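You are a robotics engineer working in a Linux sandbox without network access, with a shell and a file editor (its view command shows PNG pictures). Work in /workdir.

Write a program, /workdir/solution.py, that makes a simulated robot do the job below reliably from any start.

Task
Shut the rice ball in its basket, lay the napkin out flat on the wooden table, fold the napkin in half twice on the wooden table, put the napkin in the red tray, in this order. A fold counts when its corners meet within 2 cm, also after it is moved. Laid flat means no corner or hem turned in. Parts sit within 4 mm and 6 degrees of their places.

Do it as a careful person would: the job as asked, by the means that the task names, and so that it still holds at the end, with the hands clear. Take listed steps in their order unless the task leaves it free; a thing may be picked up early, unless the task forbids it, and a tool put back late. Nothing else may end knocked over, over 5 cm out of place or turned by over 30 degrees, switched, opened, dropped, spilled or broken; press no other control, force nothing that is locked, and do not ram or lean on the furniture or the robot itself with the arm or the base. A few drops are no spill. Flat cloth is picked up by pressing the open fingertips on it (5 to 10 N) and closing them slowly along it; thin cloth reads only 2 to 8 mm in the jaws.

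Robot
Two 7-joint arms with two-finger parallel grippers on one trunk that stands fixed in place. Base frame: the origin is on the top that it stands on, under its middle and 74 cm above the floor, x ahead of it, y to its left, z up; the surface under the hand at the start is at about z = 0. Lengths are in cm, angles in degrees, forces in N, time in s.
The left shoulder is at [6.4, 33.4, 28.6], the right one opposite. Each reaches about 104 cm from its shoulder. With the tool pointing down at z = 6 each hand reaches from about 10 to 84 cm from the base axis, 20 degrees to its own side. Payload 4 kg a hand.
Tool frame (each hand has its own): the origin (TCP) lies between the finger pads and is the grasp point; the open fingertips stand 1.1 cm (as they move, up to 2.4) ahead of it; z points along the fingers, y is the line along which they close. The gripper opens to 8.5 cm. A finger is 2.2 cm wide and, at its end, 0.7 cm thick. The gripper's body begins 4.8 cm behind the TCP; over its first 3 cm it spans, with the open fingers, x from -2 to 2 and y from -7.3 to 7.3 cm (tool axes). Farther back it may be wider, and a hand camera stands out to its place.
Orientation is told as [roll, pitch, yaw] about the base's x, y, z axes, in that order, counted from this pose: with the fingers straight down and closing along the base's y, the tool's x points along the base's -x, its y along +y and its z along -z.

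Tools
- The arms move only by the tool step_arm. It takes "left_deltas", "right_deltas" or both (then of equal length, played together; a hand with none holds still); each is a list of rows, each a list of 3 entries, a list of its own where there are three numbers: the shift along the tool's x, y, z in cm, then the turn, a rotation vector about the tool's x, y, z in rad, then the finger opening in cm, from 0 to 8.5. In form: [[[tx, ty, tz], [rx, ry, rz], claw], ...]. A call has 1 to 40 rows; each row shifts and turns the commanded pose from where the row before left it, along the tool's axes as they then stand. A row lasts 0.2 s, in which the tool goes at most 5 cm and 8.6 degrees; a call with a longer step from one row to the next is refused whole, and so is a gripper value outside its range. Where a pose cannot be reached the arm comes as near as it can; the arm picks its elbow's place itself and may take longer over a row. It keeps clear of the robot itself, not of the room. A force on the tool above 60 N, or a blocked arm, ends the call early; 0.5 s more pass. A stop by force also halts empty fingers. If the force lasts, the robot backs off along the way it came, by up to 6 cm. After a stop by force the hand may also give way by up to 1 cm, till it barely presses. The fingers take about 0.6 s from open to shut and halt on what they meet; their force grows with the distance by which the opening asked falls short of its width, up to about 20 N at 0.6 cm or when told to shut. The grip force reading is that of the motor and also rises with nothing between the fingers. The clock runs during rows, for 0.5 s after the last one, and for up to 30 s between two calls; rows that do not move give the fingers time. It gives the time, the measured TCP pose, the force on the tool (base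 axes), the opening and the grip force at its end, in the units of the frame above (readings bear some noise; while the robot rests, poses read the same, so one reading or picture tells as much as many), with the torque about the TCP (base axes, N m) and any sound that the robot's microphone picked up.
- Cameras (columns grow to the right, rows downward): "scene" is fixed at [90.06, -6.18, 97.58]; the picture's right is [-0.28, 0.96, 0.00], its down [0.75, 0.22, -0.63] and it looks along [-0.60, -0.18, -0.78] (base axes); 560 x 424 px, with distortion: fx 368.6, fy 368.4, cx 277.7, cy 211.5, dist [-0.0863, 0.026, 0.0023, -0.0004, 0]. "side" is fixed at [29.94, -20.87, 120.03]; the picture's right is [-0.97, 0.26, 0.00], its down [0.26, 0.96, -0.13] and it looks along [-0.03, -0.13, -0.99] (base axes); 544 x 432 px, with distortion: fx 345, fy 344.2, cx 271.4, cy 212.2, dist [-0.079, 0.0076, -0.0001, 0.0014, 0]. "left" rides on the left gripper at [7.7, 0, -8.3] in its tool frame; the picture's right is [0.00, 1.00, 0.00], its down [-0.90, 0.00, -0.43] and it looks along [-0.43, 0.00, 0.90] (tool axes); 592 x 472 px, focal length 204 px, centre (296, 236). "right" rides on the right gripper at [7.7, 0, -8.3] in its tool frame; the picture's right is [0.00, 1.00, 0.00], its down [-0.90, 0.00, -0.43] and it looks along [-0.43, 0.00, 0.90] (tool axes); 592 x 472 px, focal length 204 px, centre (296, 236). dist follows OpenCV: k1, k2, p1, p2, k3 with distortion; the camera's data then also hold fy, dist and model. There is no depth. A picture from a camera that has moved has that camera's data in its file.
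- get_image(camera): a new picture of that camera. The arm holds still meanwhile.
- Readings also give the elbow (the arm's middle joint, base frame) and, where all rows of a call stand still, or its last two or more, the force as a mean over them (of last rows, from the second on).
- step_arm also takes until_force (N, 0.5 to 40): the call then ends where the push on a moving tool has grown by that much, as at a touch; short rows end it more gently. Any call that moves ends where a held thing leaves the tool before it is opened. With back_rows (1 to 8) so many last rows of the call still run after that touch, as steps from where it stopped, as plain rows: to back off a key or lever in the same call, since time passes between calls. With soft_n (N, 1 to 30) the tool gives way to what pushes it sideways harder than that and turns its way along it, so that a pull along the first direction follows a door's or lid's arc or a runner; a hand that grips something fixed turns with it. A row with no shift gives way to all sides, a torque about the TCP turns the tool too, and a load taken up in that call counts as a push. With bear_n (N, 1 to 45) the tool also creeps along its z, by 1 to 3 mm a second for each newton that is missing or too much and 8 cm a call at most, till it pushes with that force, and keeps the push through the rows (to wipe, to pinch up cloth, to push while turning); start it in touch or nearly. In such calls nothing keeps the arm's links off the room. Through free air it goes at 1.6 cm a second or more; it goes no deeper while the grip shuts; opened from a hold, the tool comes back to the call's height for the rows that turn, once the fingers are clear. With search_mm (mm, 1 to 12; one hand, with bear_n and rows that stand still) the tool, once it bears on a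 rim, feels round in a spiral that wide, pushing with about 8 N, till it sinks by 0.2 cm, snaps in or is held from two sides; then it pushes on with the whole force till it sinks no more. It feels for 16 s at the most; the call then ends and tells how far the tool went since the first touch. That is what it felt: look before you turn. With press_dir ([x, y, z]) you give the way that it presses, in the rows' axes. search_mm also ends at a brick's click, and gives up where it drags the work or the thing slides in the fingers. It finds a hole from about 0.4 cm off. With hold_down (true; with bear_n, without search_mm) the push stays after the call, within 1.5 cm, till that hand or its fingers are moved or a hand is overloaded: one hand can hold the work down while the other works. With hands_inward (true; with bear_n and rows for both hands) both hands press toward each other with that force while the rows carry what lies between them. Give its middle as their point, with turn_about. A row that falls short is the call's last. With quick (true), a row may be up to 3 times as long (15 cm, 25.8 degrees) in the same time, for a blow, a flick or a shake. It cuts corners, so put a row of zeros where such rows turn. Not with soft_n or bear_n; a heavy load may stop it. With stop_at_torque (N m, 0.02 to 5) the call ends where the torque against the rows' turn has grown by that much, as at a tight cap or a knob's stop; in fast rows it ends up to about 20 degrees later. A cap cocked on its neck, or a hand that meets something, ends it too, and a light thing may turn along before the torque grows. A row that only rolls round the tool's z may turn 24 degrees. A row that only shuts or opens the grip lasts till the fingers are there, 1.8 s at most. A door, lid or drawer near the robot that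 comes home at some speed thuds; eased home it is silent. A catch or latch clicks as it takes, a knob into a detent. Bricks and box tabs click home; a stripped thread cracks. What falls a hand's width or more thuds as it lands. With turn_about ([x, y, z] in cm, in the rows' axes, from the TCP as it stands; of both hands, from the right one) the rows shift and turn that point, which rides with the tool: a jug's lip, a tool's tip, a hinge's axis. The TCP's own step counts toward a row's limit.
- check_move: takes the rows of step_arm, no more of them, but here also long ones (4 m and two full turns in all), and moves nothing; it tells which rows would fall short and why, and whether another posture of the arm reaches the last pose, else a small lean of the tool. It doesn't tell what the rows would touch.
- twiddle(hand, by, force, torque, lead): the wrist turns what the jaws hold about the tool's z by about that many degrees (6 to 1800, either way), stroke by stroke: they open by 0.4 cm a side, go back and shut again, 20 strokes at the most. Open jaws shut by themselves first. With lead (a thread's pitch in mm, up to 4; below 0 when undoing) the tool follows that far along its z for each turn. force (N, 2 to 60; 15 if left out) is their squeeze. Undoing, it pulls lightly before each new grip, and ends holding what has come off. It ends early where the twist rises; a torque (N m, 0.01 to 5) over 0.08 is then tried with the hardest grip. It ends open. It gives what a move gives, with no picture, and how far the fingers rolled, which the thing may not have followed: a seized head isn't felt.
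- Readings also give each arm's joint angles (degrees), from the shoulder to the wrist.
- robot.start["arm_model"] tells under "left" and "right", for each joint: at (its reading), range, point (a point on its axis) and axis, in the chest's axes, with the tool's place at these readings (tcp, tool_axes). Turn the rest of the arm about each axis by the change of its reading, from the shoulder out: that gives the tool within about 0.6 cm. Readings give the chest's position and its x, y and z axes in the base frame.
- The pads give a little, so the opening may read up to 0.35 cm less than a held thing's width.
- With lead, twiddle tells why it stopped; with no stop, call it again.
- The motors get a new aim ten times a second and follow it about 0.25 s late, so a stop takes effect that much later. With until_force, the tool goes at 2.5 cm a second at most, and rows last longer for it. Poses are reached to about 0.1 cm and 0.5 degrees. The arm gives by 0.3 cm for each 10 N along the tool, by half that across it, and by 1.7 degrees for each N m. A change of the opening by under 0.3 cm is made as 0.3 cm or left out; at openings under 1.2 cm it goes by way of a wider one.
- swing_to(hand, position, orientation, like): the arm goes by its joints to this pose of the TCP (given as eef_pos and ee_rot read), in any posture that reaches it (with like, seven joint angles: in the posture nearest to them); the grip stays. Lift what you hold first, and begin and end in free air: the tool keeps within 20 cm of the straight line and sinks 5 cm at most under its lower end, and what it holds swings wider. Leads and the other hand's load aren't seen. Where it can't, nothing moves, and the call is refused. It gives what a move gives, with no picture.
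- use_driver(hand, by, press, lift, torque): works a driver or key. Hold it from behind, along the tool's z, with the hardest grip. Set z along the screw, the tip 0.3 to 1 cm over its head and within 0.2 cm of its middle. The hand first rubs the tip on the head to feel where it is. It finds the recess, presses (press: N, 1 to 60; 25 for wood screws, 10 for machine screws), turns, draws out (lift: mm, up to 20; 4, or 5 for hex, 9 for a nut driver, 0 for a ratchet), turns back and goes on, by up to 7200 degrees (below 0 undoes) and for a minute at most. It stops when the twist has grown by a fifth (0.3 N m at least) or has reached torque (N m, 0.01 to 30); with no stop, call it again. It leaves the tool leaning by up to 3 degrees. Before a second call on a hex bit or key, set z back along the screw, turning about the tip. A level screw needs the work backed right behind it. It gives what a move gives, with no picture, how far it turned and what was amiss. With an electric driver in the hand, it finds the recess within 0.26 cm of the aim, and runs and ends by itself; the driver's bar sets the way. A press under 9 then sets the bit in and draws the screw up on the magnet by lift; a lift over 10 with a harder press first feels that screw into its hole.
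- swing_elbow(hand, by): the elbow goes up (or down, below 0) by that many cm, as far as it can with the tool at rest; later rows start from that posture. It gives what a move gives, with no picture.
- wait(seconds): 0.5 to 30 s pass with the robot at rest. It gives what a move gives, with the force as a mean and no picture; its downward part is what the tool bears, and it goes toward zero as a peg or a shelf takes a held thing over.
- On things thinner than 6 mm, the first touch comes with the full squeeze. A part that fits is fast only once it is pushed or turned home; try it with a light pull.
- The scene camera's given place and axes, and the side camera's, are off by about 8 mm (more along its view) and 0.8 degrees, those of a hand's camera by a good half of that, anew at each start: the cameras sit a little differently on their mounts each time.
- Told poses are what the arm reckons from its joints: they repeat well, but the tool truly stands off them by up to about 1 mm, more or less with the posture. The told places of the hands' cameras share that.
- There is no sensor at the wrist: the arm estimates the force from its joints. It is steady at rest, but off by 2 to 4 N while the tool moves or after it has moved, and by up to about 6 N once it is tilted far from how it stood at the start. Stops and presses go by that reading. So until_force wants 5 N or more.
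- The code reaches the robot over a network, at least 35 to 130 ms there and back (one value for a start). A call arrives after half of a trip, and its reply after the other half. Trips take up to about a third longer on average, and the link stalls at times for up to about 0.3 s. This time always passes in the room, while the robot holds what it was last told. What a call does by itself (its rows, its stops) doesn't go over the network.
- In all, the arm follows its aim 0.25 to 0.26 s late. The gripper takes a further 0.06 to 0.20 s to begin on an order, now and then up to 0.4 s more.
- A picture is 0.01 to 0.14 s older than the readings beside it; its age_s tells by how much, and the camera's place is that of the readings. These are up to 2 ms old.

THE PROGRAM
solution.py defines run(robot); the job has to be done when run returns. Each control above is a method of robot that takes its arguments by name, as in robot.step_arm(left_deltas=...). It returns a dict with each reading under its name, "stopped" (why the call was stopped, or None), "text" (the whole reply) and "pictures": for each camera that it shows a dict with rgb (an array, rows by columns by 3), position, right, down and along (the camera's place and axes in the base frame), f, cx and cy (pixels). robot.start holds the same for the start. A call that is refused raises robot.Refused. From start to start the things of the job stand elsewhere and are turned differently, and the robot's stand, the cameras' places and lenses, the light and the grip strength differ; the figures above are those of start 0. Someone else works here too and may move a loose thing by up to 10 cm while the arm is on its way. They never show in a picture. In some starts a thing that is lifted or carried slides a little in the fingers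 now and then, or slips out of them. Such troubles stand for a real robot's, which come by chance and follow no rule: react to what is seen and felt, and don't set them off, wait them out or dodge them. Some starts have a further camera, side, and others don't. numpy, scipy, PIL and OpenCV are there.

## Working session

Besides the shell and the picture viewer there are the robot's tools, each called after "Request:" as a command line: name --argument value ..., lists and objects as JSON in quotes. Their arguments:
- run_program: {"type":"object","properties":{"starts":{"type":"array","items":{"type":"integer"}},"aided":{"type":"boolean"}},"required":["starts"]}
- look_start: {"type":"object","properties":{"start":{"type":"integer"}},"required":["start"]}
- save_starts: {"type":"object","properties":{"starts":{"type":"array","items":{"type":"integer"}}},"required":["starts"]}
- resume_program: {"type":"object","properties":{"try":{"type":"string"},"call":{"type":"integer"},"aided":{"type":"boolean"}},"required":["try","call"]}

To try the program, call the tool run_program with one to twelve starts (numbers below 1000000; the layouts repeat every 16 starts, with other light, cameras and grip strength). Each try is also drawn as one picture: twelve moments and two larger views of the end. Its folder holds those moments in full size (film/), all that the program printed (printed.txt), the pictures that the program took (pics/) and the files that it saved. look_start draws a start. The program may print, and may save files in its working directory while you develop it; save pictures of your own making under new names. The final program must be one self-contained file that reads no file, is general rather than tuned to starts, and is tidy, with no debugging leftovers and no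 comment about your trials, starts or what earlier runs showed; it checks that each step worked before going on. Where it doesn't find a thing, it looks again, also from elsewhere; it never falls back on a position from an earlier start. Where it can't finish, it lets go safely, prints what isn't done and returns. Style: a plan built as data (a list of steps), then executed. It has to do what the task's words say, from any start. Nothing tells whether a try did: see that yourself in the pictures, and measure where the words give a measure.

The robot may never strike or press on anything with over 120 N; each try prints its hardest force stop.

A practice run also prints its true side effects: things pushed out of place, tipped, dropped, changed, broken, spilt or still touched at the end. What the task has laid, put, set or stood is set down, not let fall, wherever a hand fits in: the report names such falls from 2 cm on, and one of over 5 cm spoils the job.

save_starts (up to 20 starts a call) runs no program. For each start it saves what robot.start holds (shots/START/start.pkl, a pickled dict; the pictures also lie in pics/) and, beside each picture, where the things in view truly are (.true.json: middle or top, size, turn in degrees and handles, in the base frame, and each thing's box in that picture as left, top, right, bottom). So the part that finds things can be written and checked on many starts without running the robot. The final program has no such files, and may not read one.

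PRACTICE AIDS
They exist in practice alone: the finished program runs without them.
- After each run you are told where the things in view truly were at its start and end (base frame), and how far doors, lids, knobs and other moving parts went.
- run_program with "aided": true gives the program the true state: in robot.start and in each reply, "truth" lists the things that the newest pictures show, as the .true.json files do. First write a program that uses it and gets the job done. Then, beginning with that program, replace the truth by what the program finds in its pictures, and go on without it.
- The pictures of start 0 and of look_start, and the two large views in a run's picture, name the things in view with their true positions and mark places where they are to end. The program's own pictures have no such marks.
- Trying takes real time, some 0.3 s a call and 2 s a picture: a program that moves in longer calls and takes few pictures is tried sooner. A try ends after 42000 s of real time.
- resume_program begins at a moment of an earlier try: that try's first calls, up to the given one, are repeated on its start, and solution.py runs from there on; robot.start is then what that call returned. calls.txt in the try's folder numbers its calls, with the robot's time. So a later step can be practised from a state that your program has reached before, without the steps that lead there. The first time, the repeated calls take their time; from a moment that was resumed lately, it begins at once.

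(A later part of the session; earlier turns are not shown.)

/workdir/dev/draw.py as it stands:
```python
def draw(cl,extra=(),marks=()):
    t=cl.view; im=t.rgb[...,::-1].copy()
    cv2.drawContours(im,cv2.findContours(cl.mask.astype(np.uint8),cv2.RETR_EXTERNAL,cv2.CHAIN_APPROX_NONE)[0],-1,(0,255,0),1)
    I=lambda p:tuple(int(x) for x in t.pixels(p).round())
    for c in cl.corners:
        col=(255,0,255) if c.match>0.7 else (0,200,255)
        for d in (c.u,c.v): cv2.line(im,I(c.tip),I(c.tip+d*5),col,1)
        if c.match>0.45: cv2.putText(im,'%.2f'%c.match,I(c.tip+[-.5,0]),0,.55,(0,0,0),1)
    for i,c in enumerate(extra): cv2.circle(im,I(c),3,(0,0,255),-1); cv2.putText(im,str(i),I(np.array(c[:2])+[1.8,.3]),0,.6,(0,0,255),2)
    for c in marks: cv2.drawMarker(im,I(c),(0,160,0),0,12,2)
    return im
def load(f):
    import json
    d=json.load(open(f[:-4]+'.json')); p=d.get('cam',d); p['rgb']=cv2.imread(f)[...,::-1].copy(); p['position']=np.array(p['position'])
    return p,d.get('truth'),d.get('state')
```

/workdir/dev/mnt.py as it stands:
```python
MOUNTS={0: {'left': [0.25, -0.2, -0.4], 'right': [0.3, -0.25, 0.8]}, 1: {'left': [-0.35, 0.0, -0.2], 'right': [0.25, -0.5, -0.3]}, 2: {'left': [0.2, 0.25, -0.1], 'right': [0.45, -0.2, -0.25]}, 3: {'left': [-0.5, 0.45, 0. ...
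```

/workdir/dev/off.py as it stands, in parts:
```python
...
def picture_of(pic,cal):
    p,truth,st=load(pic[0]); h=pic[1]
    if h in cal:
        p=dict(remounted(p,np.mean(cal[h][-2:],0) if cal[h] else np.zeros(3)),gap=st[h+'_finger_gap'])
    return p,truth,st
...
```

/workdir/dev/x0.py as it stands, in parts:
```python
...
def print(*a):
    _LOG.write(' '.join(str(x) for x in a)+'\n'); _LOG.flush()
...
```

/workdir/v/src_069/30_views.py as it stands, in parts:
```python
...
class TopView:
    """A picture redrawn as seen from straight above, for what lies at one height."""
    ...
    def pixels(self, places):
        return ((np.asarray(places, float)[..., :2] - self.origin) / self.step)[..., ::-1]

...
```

View /workdir/v/a.png

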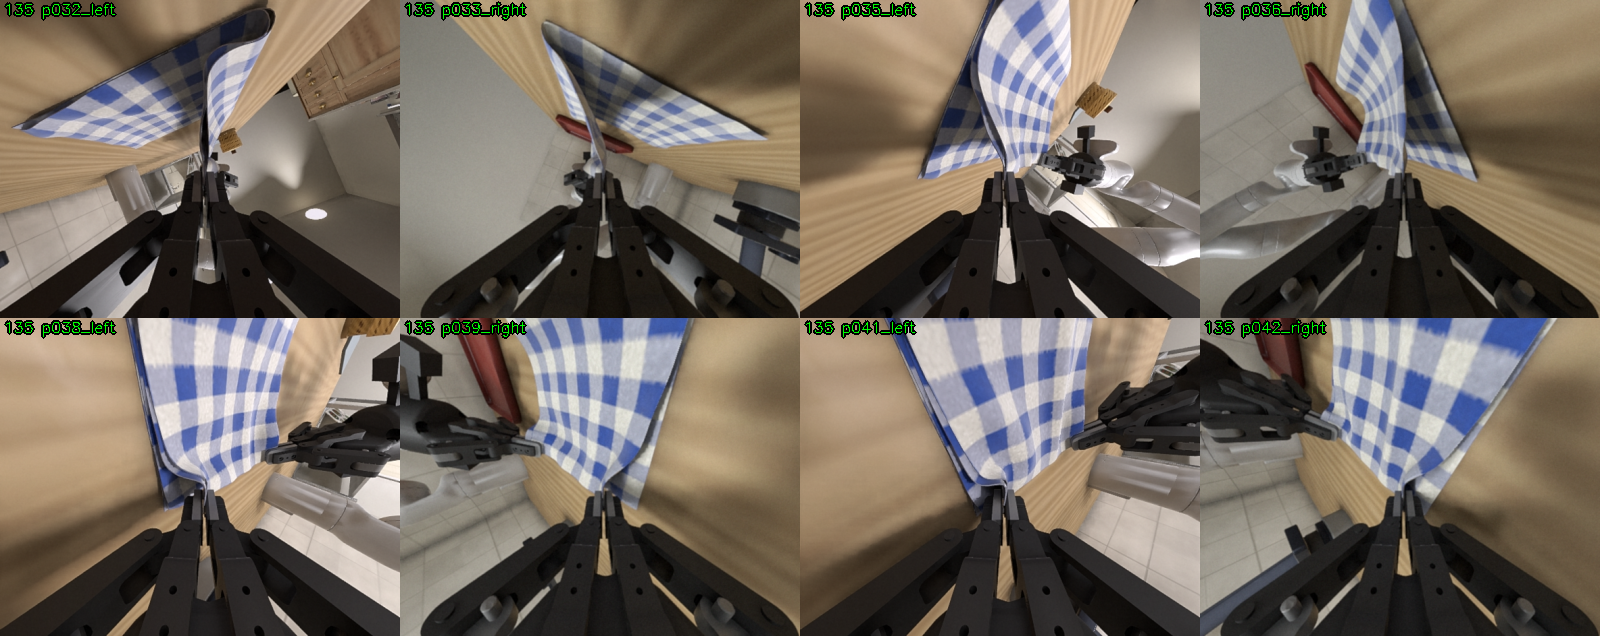

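```bash
cd /workdir; cat > dev/t18.py <<'E'
exec(open('/workdir/dev/off.py').read()); exec(open('dev/mnt.py').read())
d='runs/070_start135'; tiles=[]
for n in (32,33,35,36,38,39):
    f=glob.glob(d+'/p%03d_*.png'%n)[0]; h=f[:-4].split('_')[-1]
    p,T,st=picture_of((f,h),{h:[np.array(MOUNTS[7][h])]})
    oc=np.array(T['napkin']['own_corners']); c=np.array([27.,2 if h=='left' else -12.])
    v=TopView(p,c,8,.3,.04); im=v.rgb[...,::-1].copy(); im[~v.seen]//=3
    for o in oc[:2]: cv2.circle(im,tuple(int(x) for x in v.pixels(o)),3,(0,0,255),-1)
    print(n,h,np.round(p['position'],1)); tiles.append(im)
cv2.imwrite('v/a.png',np.vstack([np.hstack(tiles[0::2]),np.hstack(tiles[1::2])]))
E
python3 dev/t18.py
```

```text
32 left [36.8 13.1  7.9]
33 right [ 37.5 -24.1   8. ]
35 left [35.5 11.2  8.1]
36 right [ 36.1 -22.2   8.8]
38 left [33.4  7.7  8.1]
39 right [ 34.5 -17.3   9.3]
```

View /workdir/v/a.png

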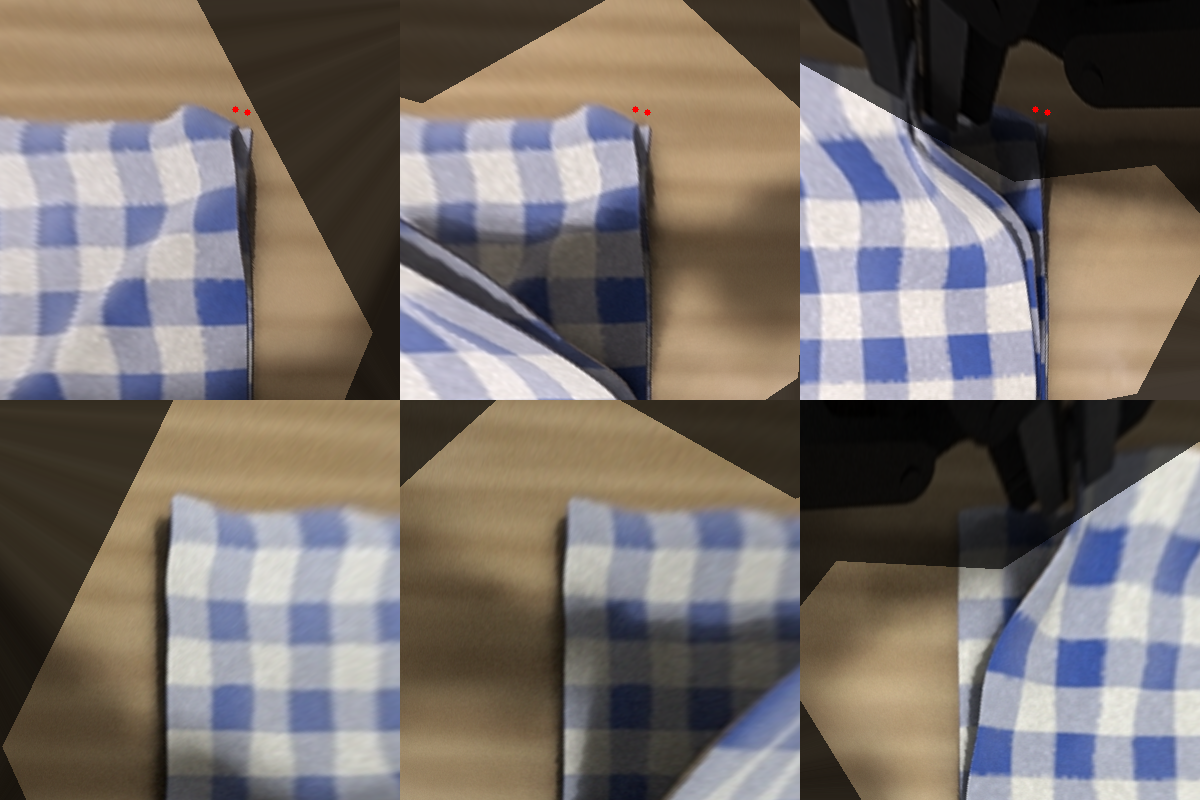

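```bash
cd /workdir; wc -l src/*; cat src/80_folds.py
```

```text
   90 src/10_geometry.py
  266 src/20_rig.py
  155 src/30_views.py
  121 src/32_things_view.py
   93 src/35_cloth_view.py
  103 src/36_weave_view.py
  148 src/50_cloth_hands.py
  149 src/60_job.py
  183 src/65_basket.py
  230 src/70_flatten.py
  287 src/80_folds.py
   62 src/90_plan.py
 1887 total


# ---------------------------------------------------------------- folding the napkin and putting it away

FOLD_LINE = -10.5        # the y at which the folded napkin is to lie
STRIP = NAPKIN + 0.4     # the length of the outline after the first fold
OVERHANG = 2.6           # how far that strip stands out over the table's edge to be taken
EDGE_ROOM = 1.5          # how far beyond that edge the middle of the fingertips is then
HOLD = 2.3               # how far in from the strip's side they reach
STACK_HOLD = 3.2         # and from the side of the twice folded napkin

# The second fold: the share of the way gone, the fingertips' height, the hands' roll, and their slant.
TURN_OVER = ((0.02, 2.8, 15.0, 60.0), (0.16, 7.3, 45.0, 63.0), (0.33, 10.0, 70.0, 66.0), (0.5, 10.5, 92.0, 66.0),
             (0.67, 9.7, 115.0, 66.0), (0.85, 6.5, 145.0, 58.0), (0.97, 2.6, 170.0, 47.0), (1.0, 1.1, 180.0, 44.0))

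# Into the tray: how far the fingertips are ahead of their first or last place, their height, roll and slant.
LIFT_OFF = ((-0.5, 3.0, 15.0, 60.0), (-5.0, 10.0, 45.0, 58.0), (-12.0, 16.0, 60.0, 55.0), (-16.0, 20.5, 70.0, 52.0))
LAY_DOWN = ((-18.5, 20.0, 70.0, 52.0), (-17.0, 16.5, 70.0, 52.0), (-13.5, 13.8, 60.0, 50.0), (-7.5, 9.0, 40.0, 46.0),
            (-1.8, 3.8, 12.0, 42.0), (0.0, 1.9, 0.0, 40.0))


def measures(cloth, lengths, widths):
    """Whether the outline is a quadrangle with its sides along x and along y within these ranges."""
    if cloth is None:
        return False
    rear, front = cloth.ends()
    along, across = np.linalg.norm(front - rear, axis=1), [dist(*rear), dist(*front)]
    log('   SIDES', along, np.array(across), 'fill %.3f' % (cloth.area / np.mean(along) / np.mean(across))); mismatch('')  #DEV
    return (lengths[0] < min(along) and max(along) < lengths[1] and widths[0] < min(across) and max(across) < widths[1]
            and 0.93 < cloth.area / np.mean(along) / np.mean(across) < 1.07)


def pinch_middle_line(job, hung):
    """Pinches up both ends of the line that is to be the crease; tells whether both pinches sit on it."""
    rig, grips = job.rig, {}
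    ends = Weave(job.cloth).middle_line(2.0)
    line = heading(ends[1] - ends[0])
    for hand, end in zip(HANDS, ends):
        later = [hung + (-SIDE[hand] * NAPKIN / 2, gone) for gone in (0.0, -NAPKIN * 0.7)]
        grips[hand] = rig.reachable(hand, end, 0.0, rig.pick_yaw(hand, end, line, -line, later))
    if not hover(rig, grips, FINE.opening):
        return False
    for hand in HANDS:
        at = rig.pose(hand)
        offset = crease_offset(rig.picture(hand), at, 0.0)
        log('   HOVER', hand, offset)  #DEV
        grips[hand] = at.shifted(offset).at_height(grips[hand].p[2])
    pinch(rig, grips, FINE)
    errors = [np.linalg.norm(crease_offset(rig.picture(h), rig.pose(h), 1.6)) for h in HANDS]
    log('   ERR', np.array(errors) * 10)  #DEV
    if max(errors) < 0.4 and all(EMPTY < rig.gap(h) < 0.6 for h in HANDS):
        return True
    rig.fingers(HANDS, [3.0])
    rig.rise(HANDS, 4.0)
    aside = toward(line - 90.0)
    stroke(rig, {h: g.tips[:2] + 12.0 * aside for h, g in grips.items()}, 3.0 * aside)
    return False


def fold_once(job):
    """Lifts the napkin by its middle line, so that the halves hang together, and lays it down to the right."""
    rig, run = job.rig, 24.0
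    hung = np.array([job.work_place[0], FOLD_LINE - NAPKIN / 4 + 1.0 + run])
    for _ in range(4):
        if pinch_middle_line(job, hung):
            break
        cloth = job.view_cloth(job.cloth.middle, 46.0, 26.0)
        if cloth is None or cloth.area < 0.9 * NAPKIN ** 2 or len(Weave(cloth).marks) < 70:
            return False
    else:
        return False
    pair, height = Pair(rig), (NAPKIN - FINE.opening) / 2 + 2.4
    pair.hang(pair.middle, height, pair.line, pair.width + 0.3)
    pair.sweep([pair.poses(pair.middle + (hung - pair.middle) * share, height, pair.line * (1 - share))
                for share in np.linspace(0.2, 1.0, 5)], 3.0)
    for hand in HANDS:
        rig.raise_elbow(hand)
    rig.wait(1.0)
    pair.lay(-1, run, 0.4, speed=2.2)
    rig.fingers(HANDS, [1.5])
    rig.sweep({h: [rig.pose(h).shifted((0.0, -ahead), up) for ahead, up in ((1.5, 1.5), (3.0, 5.0), (3.0, 12.0))]
               for h in HANDS}, 2.5, gap=2.5)
    stack('strip')  #DEV
    return measures(view_strip(job, np.array([hung[0], FOLD_LINE])), (33.5, 36.2), (16.0, 18.4))


def view_strip(job, centre):
    """Looks at the once folded napkin, and measures the table's edge beside it."""
    cloth = job.view_cloth(centre, 32.0, 25.0, 0.2, yaw=270.0)
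    if cloth:
        beside = np.r_[cloth.outline[:, 1].min() - np.arange(1.5, 6.0, 0.2), cloth.outline[:, 1].max() + np.arange(1.5, 6.0, 0.2)]
        job.table = job.table._replace(front=front_edge(cloth.view.picture, job.table, beside))
        log('   MARK edge', job.table.front - TRUTH.get('wooden table', {}).get('top', [0])[0] - 39.85)  #DEV
    return cloth


def sides_of(cloth, length):
    """By hand, the rear end of each side of the folded napkin and its front end, even if that overhangs."""
    sides = {}
    for hand, rear, front in zip(HANDS, *cloth.ends()):
        along, aside = ((cloth.outline - rear) @ way for way in (unit(front - rear), left_of(unit(front - rear))))
        near_front = (abs(aside) < 2.0) & (abs(along - dist(rear, front) + 2.5) < 1.5)
        way = unit(np.median(cloth.outline[near_front], axis=0) - rear) if near_front.any() else unit(front - rear)
        sides[hand] = rear, rear + way * length
    return sides


def slide_to_edge(job):
    """Strokes the strip along its crease, till its front end stands out over the table's edge."""
    for _ in range(4):
        if not measures(job.cloth, (30.5, 36.2), (16.0, 18.6)):
            return False
        (_, hem_front), (rear, front) = sides_of(job.cloth, STRIP).values()
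        way, shift = unit(front - rear), job.table.front + OVERHANG - (hem_front[0] + front[0]) / 2
        log('   MARK shift', float(shift), hem_front, front)  #DEV
        if abs(front[0] - hem_front[0]) > 2.0:
            return False
        if abs(shift) < 0.35:
            return True
        inside = 1.2 * left_of(way)
        stroke(job.rig, {"left": rear + 8.0 * way + inside, "right": front - 7.0 * way + inside}, np.array([shift, 0.0]))
        view_strip(job, np.array([job.table.front + OVERHANG - STRIP / 2, job.cloth.middle[1]]))
    return False


def flank_pose(rig, hand, xy, height, way, roll, slant):
    """Fingertips at xy, slanting in from the hand's side of a strip that runs along way, and rolled about themselves.

    They point a little toward the strip's middle, which keeps the knuckles off the table's edge.
    """
    arm, side = rig.arms[hand], SIDE[hand]
    for back in np.arange(12.0 * np.cos(np.radians(roll)), 40.0, 2.0):
        turned = heading(way) - side * back
        at = pose(xy, height, turned - side * roll, toward(turned - side * 90.0) * slant)
        at = at._replace(p=at.p - at.axes[:, 2] * SHUT_TIP)
        if dist(arm.elbow(at)[0], arm.shoulder) > 26.0:
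            break
    return at


class Flanks:
    """Both hands at the sides of the napkin's overhanging end, which they take by its faces."""

    def __init__(self, job, length, hold):
        self.rig, self.sides = job.rig, sides_of(job.cloth, length)
        self.way = unit(sum(front - rear for rear, front in self.sides.values()))
        self.out = {h: SIDE[h] * left_of(self.way) for h in HANDS}
        self.spots = {h: front - self.way * (front[0] - job.table.front - EDGE_ROOM) - self.out[h] * hold
                      for h, (_, front) in self.sides.items()}

    def follow(self, stations, speed=1.5, **options):
        """Moves through stations, each of which gives the fingertips' places by hand, their height, roll and slant."""
        return self.rig.sweep({h: [flank_pose(self.rig, h, spots[h], height, self.way, roll, slant)
                                   for spots, height, roll, slant in stations] for h in HANDS}, speed, **options)

    def beside(self, ahead, aside):
        return {h: spot + self.way * ahead + self.out[h] * aside for h, spot in self.spots.items()}

    def take(self):
        rig = self.rig
        above = {h: flank_pose(rig, h, spot, 9.0, self.way, 0.0, 60.0) for h, spot in self.beside(1.0, 4.5).items()}
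        if not rig.travel_all(above, gap=6.0):
            return False
        for hand in HANDS:
            rig.tuck_elbow(hand)
        way_in = [(self.beside(ahead, aside), -1.3, 0.0, 60.0) for ahead, aside in ((1.0, 4.5), (0.0, 2.8), (0.0, -1.0))]
        stack('slid'); log('   MARK abs', own())  #DEV
        if not self.follow(way_in, 2.0, until_force=10.0):
            return False
        rig.fingers(HANDS, np.linspace(5.3, 1.8, 6), {h: np.r_[self.way * 0.2 + self.out[h], 1.3] for h in HANDS})
        rig.fingers(HANDS, [1.2, 0.0, 0.0])
        log('   PINCH', [rig.gap(h) for h in HANDS]); log('   MARK abs', own()); rel(rig, 'held')  #DEV
        return holding(rig, HANDS)

    def release(self):
        """Opens the jaws a little and draws them out to the sides."""
        rig = self.rig
        stack('down'); rel(rig, 'down')  #DEV
        rig.sweep({h: [rig.pose(h).shifted(z=0.5)] for h in HANDS}, 0.3, gap=2.0)
        rig.sweep({h: [rig.pose(h).shifted(self.out[h] * aside, up) for aside, up in ((3.8, 0.0), (5.0, 3.0), (5.0, 10.0))]
                   for h in HANDS}, 1.5)
        stack('free'); log('   MARK abs', own())  #DEV


def fold_again(job):
    """Takes both overhanging corners of the strip by their faces and turns them over onto the rear corners."""
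    flanks = Flanks(job, STRIP, HOLD)
    if not flanks.take():
        flanks.release()
        view_strip(job, job.cloth.middle)
        return False
    goals = {h: rear + flanks.way * 0.7 - flanks.out[h] * HOLD for h, (rear, _) in flanks.sides.items()}
    for part in (TURN_OVER[:5], TURN_OVER[5:6], TURN_OVER[6:7], TURN_OVER[7:]):
        flanks.follow([({h: spot + (goals[h] - spot) * share for h, spot in flanks.spots.items()}, *rest) for share, *rest in part])
        log('   SHOT'); job.rig.picture('left'); job.rig.picture('right')  #DEV
    flanks.release()
    job.places["napkin"] = np.mean(list(goals.values()), axis=0) + flanks.way * NAPKIN / 4
    return True


def check_folds(job):
    """Whether the napkin lies on the table as a neat square of a quarter of its size."""
    for _ in range(2):
        spot = job.places["napkin"]
        if job.view_cloth(spot, 30.0, 22.0, 0.3) is None or dist(job.cloth.middle, spot) < 3.0:
            break
    return measures(job.cloth, (16.0, 18.8), (16.0, 18.8))


def shove(rig, spot, facing, goal):
    """Presses the wide open fingertips on the folded napkin, draws them to the goal, and turns them to face forward."""
    turn = -heading(facing)
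    grip = tip_pose(spot, 0.4, rig.pick_yaw("right", spot, -turn, turn, [goal]))
    hover(rig, {"right": grip}, 8.2)
    force = 4.0 + touch_down(rig, {"right": grip}, 8.2)["right"]
    rig.fingers(["right"], [8.2] * 6, bear_n=force)
    at = rig.pose("right")
    rig.play(rig.rows({"right": [at.shifted(goal - spot)._replace(yaw=at.yaw + turn)]}, 1.0), bear_n=force)
    rig.rise(["right"], 6.0)
    stack('shoved')  #DEV


def turn_to_edge(job):
    """Turns the folded napkin's open side to the front, and slides it out over the table's edge."""
    rear, front = job.cloth.ends()
    job.depth = (dist(*rear) + dist(*front)) / 2
    side, facing = (rear[0] + front[0]) / 2, left_of(unit(front[0] - rear[0]))
    for overhang in (-1.5, OVERHANG, OVERHANG, OVERHANG):
        goal = np.array([job.table.front + overhang, FOLD_LINE])
        shove(job.rig, side - 6.5 * facing, facing, goal - (6.5, 0.0))
        if not measures(view_strip(job, goal - (NAPKIN / 4, 0.0)), (13.0, 19.0), (15.5, 19.0)):
            return False
        (_, left), (_, right) = sides_of(job.cloth, job.depth).values()
        side, facing = (left + right) / 2, left_of(unit(right - left))
        log('   MARK side', side - (job.table.front + OVERHANG, FOLD_LINE), heading(facing))  #DEV
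        if abs(side[0] - job.table.front - OVERHANG) < 0.4 and abs(heading(facing)) < 3.0:
            return True
    return False


def bring_tray(job):
    """Slides the tray behind the napkin, which lies at the table's edge."""
    return slide_tray(job, Tray(np.array([job.table.front - 29.0, 0.0]), 0.0), 1.2)


def put_in_tray(job):
    """Lifts the folded napkin by its open side, so that its corners are held together, and lays it into the tray."""
    flanks = Flanks(job, job.depth, STACK_HOLD)
    if not flanks.take():
        flanks.release()
        return False
    here = np.mean(list(flanks.spots.values()), axis=0)
    there = job.tray.middle + flanks.way * (NAPKIN / 4 - 1.0)

    def stations(origin, path):
        return [({h: spot - here + origin + flanks.way * ahead for h, spot in flanks.spots.items()}, *rest) for ahead, *rest in path]

    flanks.follow(stations(here, LIFT_OFF) + stations(there, LAY_DOWN[:1]), 2.0)
    job.rig.wait(1.0)
    stack('hung'); log('   MARK held', [job.rig.gap(h) for h in HANDS])  #DEV
    flanks.follow(stations(there, LAY_DOWN[1:]), 1.5)
    flanks.release()
    cloth = job.view_cloth(job.tray.middle, 30.0, 22.0, TRAY_FLOOR + 0.3, beside_tray=False)
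    stack('tray')  #DEV
    return measures(cloth, (15.5, 19.2), (15.5, 19.2)) and job.tray.covers(cloth.outline).all()


def clear_tray(job):
    """Takes the napkin back to the table, if an attempt that failed has left it on the tray."""
    rig = job.rig
    if job.layings == 0:
        return True
    job.rest("right")
    cloth = job.view_cloth(job.tray.middle - (0.0, 8.0), 44.0, 28.0, 0.5, "left", beside_tray=False)
    job.cloth = None
    if cloth is None or not job.tray.covers(cloth.outline, 1.0).any():
        return True
    off_rim = job.tray.covers(cloth.view.grid, -4.0) | ~job.tray.covers(cloth.view.grid, 4.0)
    spot = cloth.view.grid.reshape(-1, 2)[(cloth.depth * off_rim).argmax()]
    floor = TRAY_FLOOR if job.tray.covers(spot) else 0.0
    grip = {"left": rig.reachable("left", spot, floor + 0.4, rig.free_yaw("left", spot))}
    if hover(rig, grip, DEEP.opening, 6.0) and pinch(rig, grip, DEEP):
        path = ((spot, 34.0), (job.work_place + (0.0, 8.0), 34.0), (job.work_place - (0.0, 12.0), 2.0))
        rig.go("left", *[tip_pose(place, height, grip["left"].yaw) for place, height in path], speed=3.0)
        job.places["napkin"] = job.work_place
    let_go(rig, ["left"])
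    return False
```

```bash
cd /workdir; cat src/10_geometry.py src/20_rig.py src/30_views.py
```

```text
from collections import namedtuple

import cv2
import numpy as np
from scipy.ndimage import gaussian_filter1d, maximum_filter1d
from scipy.optimize import least_squares
from scipy.spatial.transform import Rotation

# ---------------------------------------------------------------- geometry

HANDS = ("left", "right")
SIDE = {"left": 1, "right": -1}
OTHER = {"left": "right", "right": "left"}
TOOL_DOWN = np.diag([-1.0, 1.0, -1.0])
CAMERA_ON_TOOL = np.array([7.7, 0.0, -8.3])
WRIST_TO_TCP = 31.0
SHUT_TIP = 2.45          # how far the shut fingertips stand ahead of the TCP
FINGER_WIDTH = 2.2
FINGER_THICKNESS = 0.7
FINGERTIP_EDGES = np.array([[-1.1, 0.0, 1.1], [0.96, 0.0, 1.1]])     # of the open jaws, far from the camera and near it


class Failed(Exception):
    """A step cannot be finished."""


def unit(v):
    v = np.asarray(v, float)
    return v / (np.linalg.norm(v) + 1e-12)


def dist(a, b):
    return float(np.linalg.norm(np.asarray(a, float) - np.asarray(b, float)))


def heading(v):
    return float(np.degrees(np.arctan2(v[1], v[0])))


def toward(degrees):
    return np.array([np.cos(np.radians(degrees)), np.sin(np.radians(degrees))])


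def left_of(v):
    return np.array([-v[1], v[0]])


def cross(a, b):
    return a[..., 0] * b[..., 1] - a[..., 1] * b[..., 0]


def wrap(angle, period=360.0):
    return (angle + period / 2) % period - period / 2


class Pose(namedtuple("Pose", "p yaw lean")):
    """TCP place, heading, and the fingers' lean as a level vector in degrees."""

    @property
    def tilt(self):
        return Rotation.from_rotvec([self.lean[1], -self.lean[0], 0.0], degrees=True)

    @property
    def axes(self):
        return (self.tilt * Rotation.from_euler("z", self.yaw, degrees=True)).as_matrix() @ TOOL_DOWN

    @property
    def camera(self):
        return self.p + self.axes @ CAMERA_ON_TOOL

    @property
    def tips(self):
        return self.p + self.axes[:, 2] * SHUT_TIP

    def shifted(self, xy=(0.0, 0.0), z=0.0):
        return self._replace(p=self.p + np.r_[xy, z])

    def at_height(self, z):
        return self._replace(p=np.r_[self.p[:2], z])


def pose(xy, z, yaw, lean=(0.0, 0.0)):
    return Pose(np.r_[np.asarray(xy, float)[:2], z], float(yaw), np.asarray(lean, float))


def tip_pose(xy, height, yaw, lean=(0.0, 0.0)):
    """The pose that has the shut fingertips over xy, that high above the table."""
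    at = pose(xy, height, yaw, lean)
    edge = FINGER_WIDTH / 2 * abs(at.axes[2, 0]) + FINGER_THICKNESS * abs(at.axes[2, 1])
    return at._replace(p=at.p - at.axes[:, 2] * SHUT_TIP + [0.0, 0.0, edge])


# ---------------------------------------------------------------- the arms

class Arm:
    """Kinematics of one arm, from the model that the robot reports."""

    def __init__(self, start, hand):
        model = start["arm_model"][hand]
        origin, frame = np.array(start["chest position"]), np.array(start["chest axes"])
        self.zero = np.array(model["at"], float)
        self.points = origin + np.array(model["point"]) @ frame
        self.axes = np.array([unit(a) for a in np.array(model["axis"]) @ frame])
        self.tcp = origin + np.array(model["tcp"]) @ frame
        self.tool = (np.array(model["tool_axes"]) @ frame).T
        self.base = self.points[0, :2]
        self.shoulder = np.r_[self.base, self.points[1, 2]]

    def forward(self, joints):
        turn, shift = np.eye(3), np.zeros(3)
        steps = Rotation.from_rotvec(self.axes * (joints - self.zero)[:, None], degrees=True)
        for step, point in zip(steps.as_matrix(), self.points):
            shift = shift + turn @ (point - step @ point)
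            turn = turn @ step
        return turn @ self.tcp + shift, turn @ self.tool

    def bearing(self, p):
        return heading(np.asarray(p)[:2] - self.base)

    def elbow(self, at):
        """The wrist's and the elbow's place for a pose, with the elbow straight above the line to the wrist."""
        wrist = at.p - at.axes[:, 2] * WRIST_TO_TCP
        out = wrist - self.shoulder
        far, upper, fore = np.linalg.norm(out), dist(*self.points[[1, 3]]), dist(*self.points[[3, 5]])
        rise = np.arcsin(out[2] / far) + np.arccos(np.clip((upper ** 2 + far ** 2 - fore ** 2) / (2 * upper * far), -1, 1))
        return wrist, self.shoulder + upper * np.r_[unit(out[:2]) * np.cos(rise), np.sin(rise)]

    def stop(self, at):
        """The heading at which the last joint would stand at its stop."""
        wrist, elbow = self.elbow(at)
        out = unit(wrist[:2] - self.base)
        forearm = np.r_[out * max((wrist - elbow)[:2] @ out, 10.0), wrist[2] - elbow[2]]
        return heading(out) + wrap(heading(at.tilt.inv().apply(forearm)) - heading(out))

    def unwind(self, at):
        """The same pose, its heading counted within the range of the last joint."""
        stop = self.stop(at)
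        return at._replace(yaw=stop + (at.yaw - stop) % 360.0)

    def wrist_room(self, at):
        """Degrees left before the last joint's stop; the heading is taken as it is counted."""
        return 175.0 - abs(at.yaw - self.stop(at) - 180.0)

    def cramped(self, at):
        """Whether the wrist is too near the shoulder, or the elbow swings out toward the walls behind and on the left."""
        wrist, elbow = self.elbow(at)
        reach = (elbow - self.shoulder)[:2] @ unit(wrist[:2] - self.base)
        return dist(wrist, self.shoulder) < 25.5 or reach < -9.0 or elbow[1] > abs(self.base[1]) + 1.5

    def posture(self, at, near, swivel):
        """Joint angles for a pose, near the given ones, with the third joint at that swivel."""
        goal = at.axes

        def miss(free):
            p, axes = self.forward(np.insert(free, 2, swivel))
            return np.r_[p - at.p, 20.0 * Rotation.from_matrix(axes @ goal.T).as_rotvec()]

        return np.insert(least_squares(miss, np.delete(near, 2), max_nfev=30).x, 2, swivel)

    def upright_posture(self, at):
        """Joint angles for a pose with the elbow straight above the line to the hand."""
        at, sense = self.unwind(at), self.axes[0, 2]
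        near = [sense * self.bearing(at.p), 25.0, 0.0, 95.0, 0.0, 60.0, sense * (at.yaw - self.stop(at) - 180.0)]
        return self.posture(at, near, 0.0)


class Rig:
    """Moves the hands through poses in the base frame and keeps the last readings."""

    def __init__(self, robot):
        self.robot = robot
        self.state = robot.start
        self.arms = {h: Arm(robot.start, h) for h in HANDS}
        self.asked = {h: min(8.5, self.gap(h)) if self.gap(h) > 1.0 else 0.0 for h in HANDS}
        self.mounts = {h: np.zeros(3) for h in HANDS}

    def gap(self, hand):
        return self.state[hand + "_finger_gap"]

    def force(self, hand):
        return np.array(self.state.get(hand + "_mean force", self.state[hand + "_force"]))

    def pose(self, hand):
        turn = Rotation.from_euler("xyz", self.state[hand + "_ee_rot"], degrees=True)
        down = turn.apply([0.0, 0.0, -1.0])
        lean = unit(down[:2]) * np.degrees(np.arccos(np.clip(-down[2], -1.0, 1.0)))
        level = Rotation.from_rotvec([lean[1], -lean[0], 0.0], degrees=True).inv() * turn
        at = Pose(np.array(self.state[hand + "_eef_pos"], float), heading(level.apply([1, 0, 0])), lean)
        arm = self.arms[hand]
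        counted = arm.stop(at) + 180.0 + arm.axes[0, 2] * self.state[hand + "_joint angles"][6]
        return at._replace(yaw=counted + wrap(at.yaw - counted))

    def picture(self, camera):
        picture = self.robot.get_image(camera=camera)["pictures"][camera]
        if camera not in HANDS: return picture  #DEV
        return dict(remounted(picture, self.mounts[camera]), gap=self.gap(camera))

    def wait(self, seconds):
        self.state = self.robot.wait(seconds=seconds)

    def play(self, rows, **options):
        """Runs rows for one or both hands; tells whether they ran without a stop."""
        count = len(next(iter(rows.values())))
        for i in range(0, count, 40):
            part = {h + "_deltas": r[i:i + 40] for h, r in rows.items()}
            self.state = self.robot.step_arm(**part, **options)
            if self.state["stopped"]:
                return False
        return True

    def fingers(self, hands, gaps, drifts=None, **options):
        """Steps the fingers through the given openings; a hand with a drift moves that far in step with them."""
        rows = {}
        for hand in hands:
            shares = np.diff([self.asked[hand], *gaps]) / (gaps[-1] - self.asked[hand] or 1.0)
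            shift = np.r_[(drifts or {}).get(hand, np.zeros(2)), 0.0][:3] @ self.pose(hand).axes
            rows[hand] = [[(share * shift).tolist(), [0.0] * 3, float(gap)] for share, gap in zip(shares, gaps)]
            self.asked[hand] = float(gaps[-1])
        return self.play(rows, **options)

    def rows(self, ways, speed):
        """Rows along waypoints, in step for all hands given and eased at both ends."""
        knots = {h: np.array([np.r_[w.p, w.yaw, w.lean] for w in [self.pose(h), *map(self.arms[h].unwind, way)]])
                 for h, way in ways.items()}
        legs = 1e-3
        for k in knots.values():
            d = np.diff(k, axis=0)
            shift = np.linalg.norm(d[:, :3], axis=1) / speed
            turn = np.linalg.norm(d[:, 3:], axis=1) / 8.0
            legs = np.maximum(legs, np.maximum(shift, turn))
        marks = np.r_[0.0, np.cumsum(legs)]
        count = 1
        while True:
            pace = np.minimum(np.minimum(np.arange(count), np.arange(count)[::-1]) + 1, 3) / 3.0
            if pace.sum() >= marks[-1]:
                break
            count += 1
        along = np.r_[0.0, np.cumsum(pace)] / pace.sum() * marks[-1]
        rows = {}
        for hand, k in knots.items():
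            line = np.array([np.interp(along, marks, column) for column in k.T]).T
            poses = [Pose(v[:3], v[3], v[4:]) for v in line]
            rows[hand] = [[(a.axes.T @ (b.p - a.p)).tolist(),
                           Rotation.from_matrix(a.axes.T @ b.axes).as_rotvec().tolist(),
                           self.asked[hand]] for a, b in zip(poses, poses[1:])]
        return rows

    def arrived(self, hand, goal):
        now = self.pose(hand)
        return dist(now.p, goal.p) < 1.0 and np.trace(now.axes.T @ goal.axes) > 2.99

    def sweep(self, ways, speed=4.0, gap=None, **options):
        """Moves through waypoints (speed in cm a row); tells whether the hands arrived."""
        if gap is not None:
            self.asked.update({h: float(gap) for h in ways})
        self.play(self.rows(ways, speed), **options)
        return all(self.arrived(h, way[-1]) for h, way in ways.items())

    def go(self, hand, *way, **options):
        return self.sweep({hand: way}, **options)

    def elbow_sag(self, hand):
        """How far the elbow stands off the upright plane through shoulder and wrist."""
        arm, now = self.arms[hand], self.pose(hand)
        out = unit((now.p - now.axes[:, 2] * WRIST_TO_TCP)[:2] - arm.base)
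        return abs(cross(out, np.array(self.state[hand + "_elbow"][:2]) - arm.base))

    def raise_elbow(self, hand):
        if self.elbow_sag(hand) > 7.0:
            self.state = self.robot.swing_elbow(hand=hand, by=20.0)

    def swing(self, hand, at, joints):
        """Takes the arm by its joints to a pose in that posture; tells whether it could."""
        turn = Rotation.from_matrix(at.axes @ TOOL_DOWN).as_euler("xyz", degrees=True)
        try:
            self.state = self.robot.swing_to(hand=hand, position=at.p.tolist(), orientation=turn.tolist(), like=joints.tolist())
        except self.robot.Refused:
            return False
        return True

    def tuck_elbow(self, hand):
        """Swivels the elbow inward, ahead of a move that lets it drift outward."""
        at = self.pose(hand)
        self.swing(hand, at, self.arms[hand].posture(at, self.state[hand + "_joint angles"], 20.0))

    def plain_way(self, hand, goal):
        """Whether the hand can go straight to the pose with no risk of the elbow drifting aside."""
        arm, now = self.arms[hand], self.pose(hand)
        swing = wrap(arm.bearing(goal.p) - arm.bearing(now.p))
        return abs(swing) < 60.0 and abs(goal.yaw - now.yaw - swing) < 100.0 and self.elbow_sag(hand) < 8.0

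    def travel(self, hand, goal, gap=None, over=14.0):
        """Takes an empty hand to a pose through free air, with its elbow upright."""
        arm, now = self.arms[hand], self.pose(hand)
        goal = arm.unwind(goal)
        top = goal.at_height(max(goal.p[2], over))
        way = [now.at_height(over)] if now.p[2] < over - 1.0 else []
        if not self.plain_way(hand, goal):
            if way:
                self.go(hand, *way)
            way = []
            if not self.swing(hand, top, arm.upright_posture(top)):
                self.raise_elbow(hand)
        return self.go(hand, *way, top, goal, speed=4.8, gap=gap)

    def travel_all(self, goals, gap=None, over=10.0):
        """Takes empty hands to their poses: together where the way is plain, else one after the other."""
        goals = {h: self.arms[h].unwind(g) for h, g in goals.items()}
        if len(goals) > 1 and all(self.plain_way(h, g) for h, g in goals.items()):
            ways = {h: [at.at_height(max(over, at.p[2])) for at in (self.pose(h), g)] + [g] for h, g in goals.items()}
            if self.sweep(ways, 4.8, gap=gap):
                return True
        order = sorted(goals, key=lambda h: -min(dist(self.pose(other).p[:2], goals[h].p[:2]) for other in HANDS if other != h))
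        late = [h for h in order if not self.travel(h, goals[h], gap=gap, over=over)]
        return all([self.travel(h, goals[h], gap=gap, over=over) for h in late])

    def rise(self, hands, by=9.0):
        self.sweep({h: [self.pose(h).shifted(z=by)] for h in hands})

    def pick_yaw(self, hand, xy, yaw, turn=0.0, later=()):
        """The heading or its opposite, whichever leaves the wrist room, also after a turn at the later places."""
        arm, now = self.arms[hand], self.pose(hand).yaw

        def worth(choice):
            first = arm.unwind(pose(xy, 5.0, choice))
            rooms = [arm.wrist_room(at) for at in [first] + [pose(place, 5.0, first.yaw + turn) for place in later]]
            return min(*rooms, 45.0) - 0.05 * abs(first.yaw - now), first.yaw

        return max(worth(yaw), worth(yaw + 180.0))[1]

    def reachable(self, hand, xy, height, yaw, level=True):
        """A fingertip pose that leans, if need be, to keep the wrist off the arm's own column.

        With level, it leans only so that both open fingertips stay equally high; else the fingers point backward.
        """
        arm = self.arms[hand]
        way = toward(yaw) * np.sign((arm.base - np.asarray(xy)[:2]) @ toward(yaw)) if level else toward(180.0)
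        for lean in range(0, 31, 2):
            at = tip_pose(xy, height, yaw, way * lean)
            if not arm.cramped(at):
                break
        return at

    def free_yaw(self, hand, xy, multiple=1):
        """The heading nearest to the present one that leaves the wrist room over xy."""
        arm, now = self.arms[hand], self.pose(hand).yaw
        free = [yaw for yaw in range(-180, 541, multiple) if arm.wrist_room(pose(xy, 5.0, yaw)) > 35.0]
        return min(free, key=lambda yaw: abs(yaw - now))

    def look_pose(self, hand, xy, height, yaw=None, lean=3.0):
        """The pose that has the hand's camera at that height over xy, or as little beyond it as the arm needs."""
        arm, yaw = self.arms[hand], self.free_yaw(hand, xy) if yaw is None else yaw
        at = pose(xy, height, yaw, -lean * toward(yaw))
        at = at._replace(p=at.p - at.axes @ CAMERA_ON_TOOL)
        further = [at.shifted(step * unit(xy - arm.base + (5.0, 0.0))) for step in range(25)]
        return next((at for at in further if not arm.cramped(at)), further[0])


# ---------------------------------------------------------------- pictures

def camera_axes(picture):
    return np.array([picture["right"], picture["down"], picture["along"]], float)


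def project(picture, points):
    """Pixels of points in the base frame."""
    q = (np.asarray(points, float) - picture["position"]) @ camera_axes(picture).T
    depth = np.maximum(q[..., 2], 1e-3)
    x, y = q[..., 0] / depth, q[..., 1] / depth
    if "dist" in picture:
        k1, k2, p1, p2, k3 = picture["dist"]
        r2 = np.minimum(x * x + y * y, 2.0)
        k = 1 + r2 * (k1 + r2 * (k2 + r2 * k3))
        x, y = (x * k + 2 * p1 * x * y + p2 * (r2 + 2 * x * x),
                y * k + p1 * (r2 + 2 * y * y) + 2 * p2 * x * y)
    return np.stack([picture["f"] * x + picture["cx"],
                     picture.get("fy", picture["f"]) * y + picture["cy"]], -1)


def remounted(picture, shift):
    """The picture with its camera shifted in the camera's own axes."""
    return dict(picture, position=picture["position"] + shift @ camera_axes(picture))


def mount_error(picture, at, gap):
    """How far a hand camera truly stands off its told place, in its own axes.

    It is read from the dark shapes of the wide open fingertips in front of bare wood.
    """
    left, top = int(picture["cx"]) - 120, int(picture["cy"]) + 10
    light = cv2.resize(picture["rgb"][top:top + 70, left:left + 240].mean(-1), None, fx=4, fy=4,
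                       interpolation=cv2.INTER_CUBIC)
    parts = cv2.connectedComponents((light < 0.7 * np.median(light[:, 320:640])).astype(np.uint8))[1]
    columns, rows = [], []
    for foot, inner in ((parts[-1, :300], np.max), (parts[-1, -300:], np.min)):
        if not foot.any():
            return None
        down, across = np.nonzero(parts == np.bincount(foot[foot > 0]).argmax())
        columns.append((inner(across) / 4 + left - picture["cx"]) / picture["f"])
        rows.append((down.min() / 4 + top - picture["cy"]) / picture["f"])
    if not 0.55 < columns[1] - columns[0] < 0.85 or abs(rows[1] - rows[0]) > 0.015:
        return None
    far, near = (at.p + FINGERTIP_EDGES @ at.axes.T - picture["position"]) @ camera_axes(picture).T
    ahead = far[2] - gap / (columns[1] - columns[0])
    return np.array([far[0] - np.mean(columns) * (far[2] - ahead), near[1] - np.mean(rows) * (near[2] - ahead), ahead])


def behind_gripper(picture, pixels):
    """Whether the hand's own fingers or body cover these pixels of its camera."""
    out = abs(pixels[..., 0] - picture["cx"]) / picture["f"] - picture["gap"] / 24.6
    down = (pixels[..., 1] - picture["cy"]) / picture["f"] - 0.05 - 0.007 * picture["gap"]
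    return (down > 0.35) | ((down > 0.0) & (out > -0.05 - 0.2 * down) & (out < 0.18 + 1.5 * down))


def sample(image, pixels):
    pixels = np.asarray(pixels, np.float32)
    flat = pixels.reshape(-1, pixels.shape[-2], 2) if pixels.ndim > 2 else pixels.reshape(1, -1, 2)
    values = cv2.remap(image, flat[..., 0], flat[..., 1], cv2.INTER_LINEAR, borderMode=cv2.BORDER_REPLICATE)
    return values.reshape(pixels.shape[:-1] + image.shape[2:])


class TopView:
    """A picture redrawn as seen from straight above, for what lies at one height."""

    def __init__(self, picture, centre, half, z=0.1, step=0.1):
        self.picture, self.step = picture, step
        self.origin = np.asarray(centre, float)[:2] - half
        rows, columns = np.mgrid[0:int(2 * half / step), 0:int(2 * half / step)]
        self.grid = self.origin + np.stack([rows, columns], -1) * step
        pixels = project(picture, np.dstack([self.grid, np.full(rows.shape, z)])).astype(np.float32)
        height, width = picture["rgb"].shape[:2]
        self.seen = ((pixels > 0) & (pixels < [width - 1, height - 1])).all(-1) & ~behind_gripper(picture, pixels)
        self.rgb = cv2.remap(picture["rgb"], pixels[..., 0], pixels[..., 1], cv2.INTER_CUBIC,
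                             borderMode=cv2.BORDER_REPLICATE)
        smooth = cv2.GaussianBlur(self.rgb.astype(np.float32), (0, 0), 1.0) + 6.0
        self.light = smooth.mean(-1)
        self.warmth = np.log(smooth[..., 0] / smooth[..., 2])
        self.redness = np.log(smooth[..., 0] / smooth[..., 1])

    def place(self, pixels):
        return self.origin + np.asarray(pixels, float)[..., ::-1] * self.step

    def pixels(self, places):
        return ((np.asarray(places, float)[..., :2] - self.origin) / self.step)[..., ::-1]

    def at(self, image, places):
        return sample(image.astype(np.float32), self.pixels(places))

    def morph(self, mask, operation, radius):
        disc = cv2.getStructuringElement(cv2.MORPH_ELLIPSE, (2 * max(1, round(radius / self.step)) + 1,) * 2)
        return cv2.morphologyEx(mask.astype(np.uint8), operation, disc) > 0

    def distance_from(self, mask):
        return cv2.distanceTransform((~mask).astype(np.uint8), cv2.DIST_L2, 5) * self.step

    def band(self, inner, outer):
        """A kernel that averages over a ring, and the angle of each of its cells."""
        reach = int(outer / self.step) + 1
        x, y = np.mgrid[-reach:reach + 1, -reach:reach + 1] * self.step
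        weight = np.clip(np.minimum(np.hypot(x, y) - inner, outer - np.hypot(x, y)) / self.step + 0.5, 0, 1)
        return weight / weight.sum(), np.arctan2(y, x)

    def mean(self, image, inner, outer):
        return cv2.filter2D(image.astype(np.float32), -1, self.band(inner, outer)[0])

    def roundness(self, inner, outer):
        """From -1 to 1, how well the edges in a ring around each place run along that ring."""
        slopes = np.array([np.gradient(layer, self.step) for layer in (np.log(self.light), self.warmth)])
        xx, yy, xy = ((slopes[:, i] * slopes[:, k]).sum(0) for i, k in ((0, 0), (1, 1), (0, 1)))
        weight, angle = self.band(inner, outer)
        power = (xx + yy + 0.05) / np.maximum(self.seen, 1e-6)
        return (cv2.filter2D((xx - yy) / power, -1, weight * np.cos(2 * angle))
                + cv2.filter2D(2 * xy / power, -1, weight * np.sin(2 * angle)))

    def peak(self, score, least):
        """The middle of the highest hill of the score, if it is that high."""
        if score.max() < least:
            return None
        top = self.grid.reshape(-1, 2)[score.argmax()]
        weight = np.maximum(score - 0.8 * score.max(), 0) * (np.linalg.norm(self.grid - top, axis=-1) < 0.8)
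        return (self.grid * weight[..., None]).sum((0, 1)) / weight.sum()

    def outline(self, mask):
        """The border of the mask's largest part, anticlockwise, a point every millimetre."""
        contours = cv2.findContours(mask.astype(np.uint8), cv2.RETR_EXTERNAL, cv2.CHAIN_APPROX_NONE)[0]
        points = self.place(max(contours, key=cv2.contourArea)[:, 0])
        if cross(points, np.roll(points, -1, 0)).sum() < 0:
            points = points[::-1]
        points = gaussian_filter1d(points, 1.5, axis=0, mode="wrap")
        points = np.vstack([points, points[:1]])
        run = np.r_[0.0, np.cumsum(np.linalg.norm(np.diff(points, axis=0), axis=1))]
        marks = np.arange(0.0, run[-1], 0.1)
        return np.c_[np.interp(marks, run, points[:, 0]), np.interp(marks, run, points[:, 1])]


def filled_part(mask, weights):
    """The connected part of the mask that holds most of the weights, holes filled."""
    count, labels = cv2.connectedComponents(mask.astype(np.uint8))
    part = np.zeros(mask.shape, np.uint8)
    if count > 1:
        best = 1 + np.argmax(np.bincount(labels.ravel(), weights.ravel(), count)[1:])
        contours = cv2.findContours((labels == best).astype(np.uint8), cv2.RETR_EXTERNAL, cv2.CHAIN_APPROX_NONE)[0]
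        cv2.drawContours(part, contours, -1, 1, -1)
    return part > 0


def fit_line(points):
    """A point on the line through the points, and its direction from first to last."""
    middle = points.mean(0)
    way = np.linalg.svd(points - middle, full_matrices=False)[2][0]
    return middle, way if way @ (points[-1] - points[0]) > 0 else -way
```

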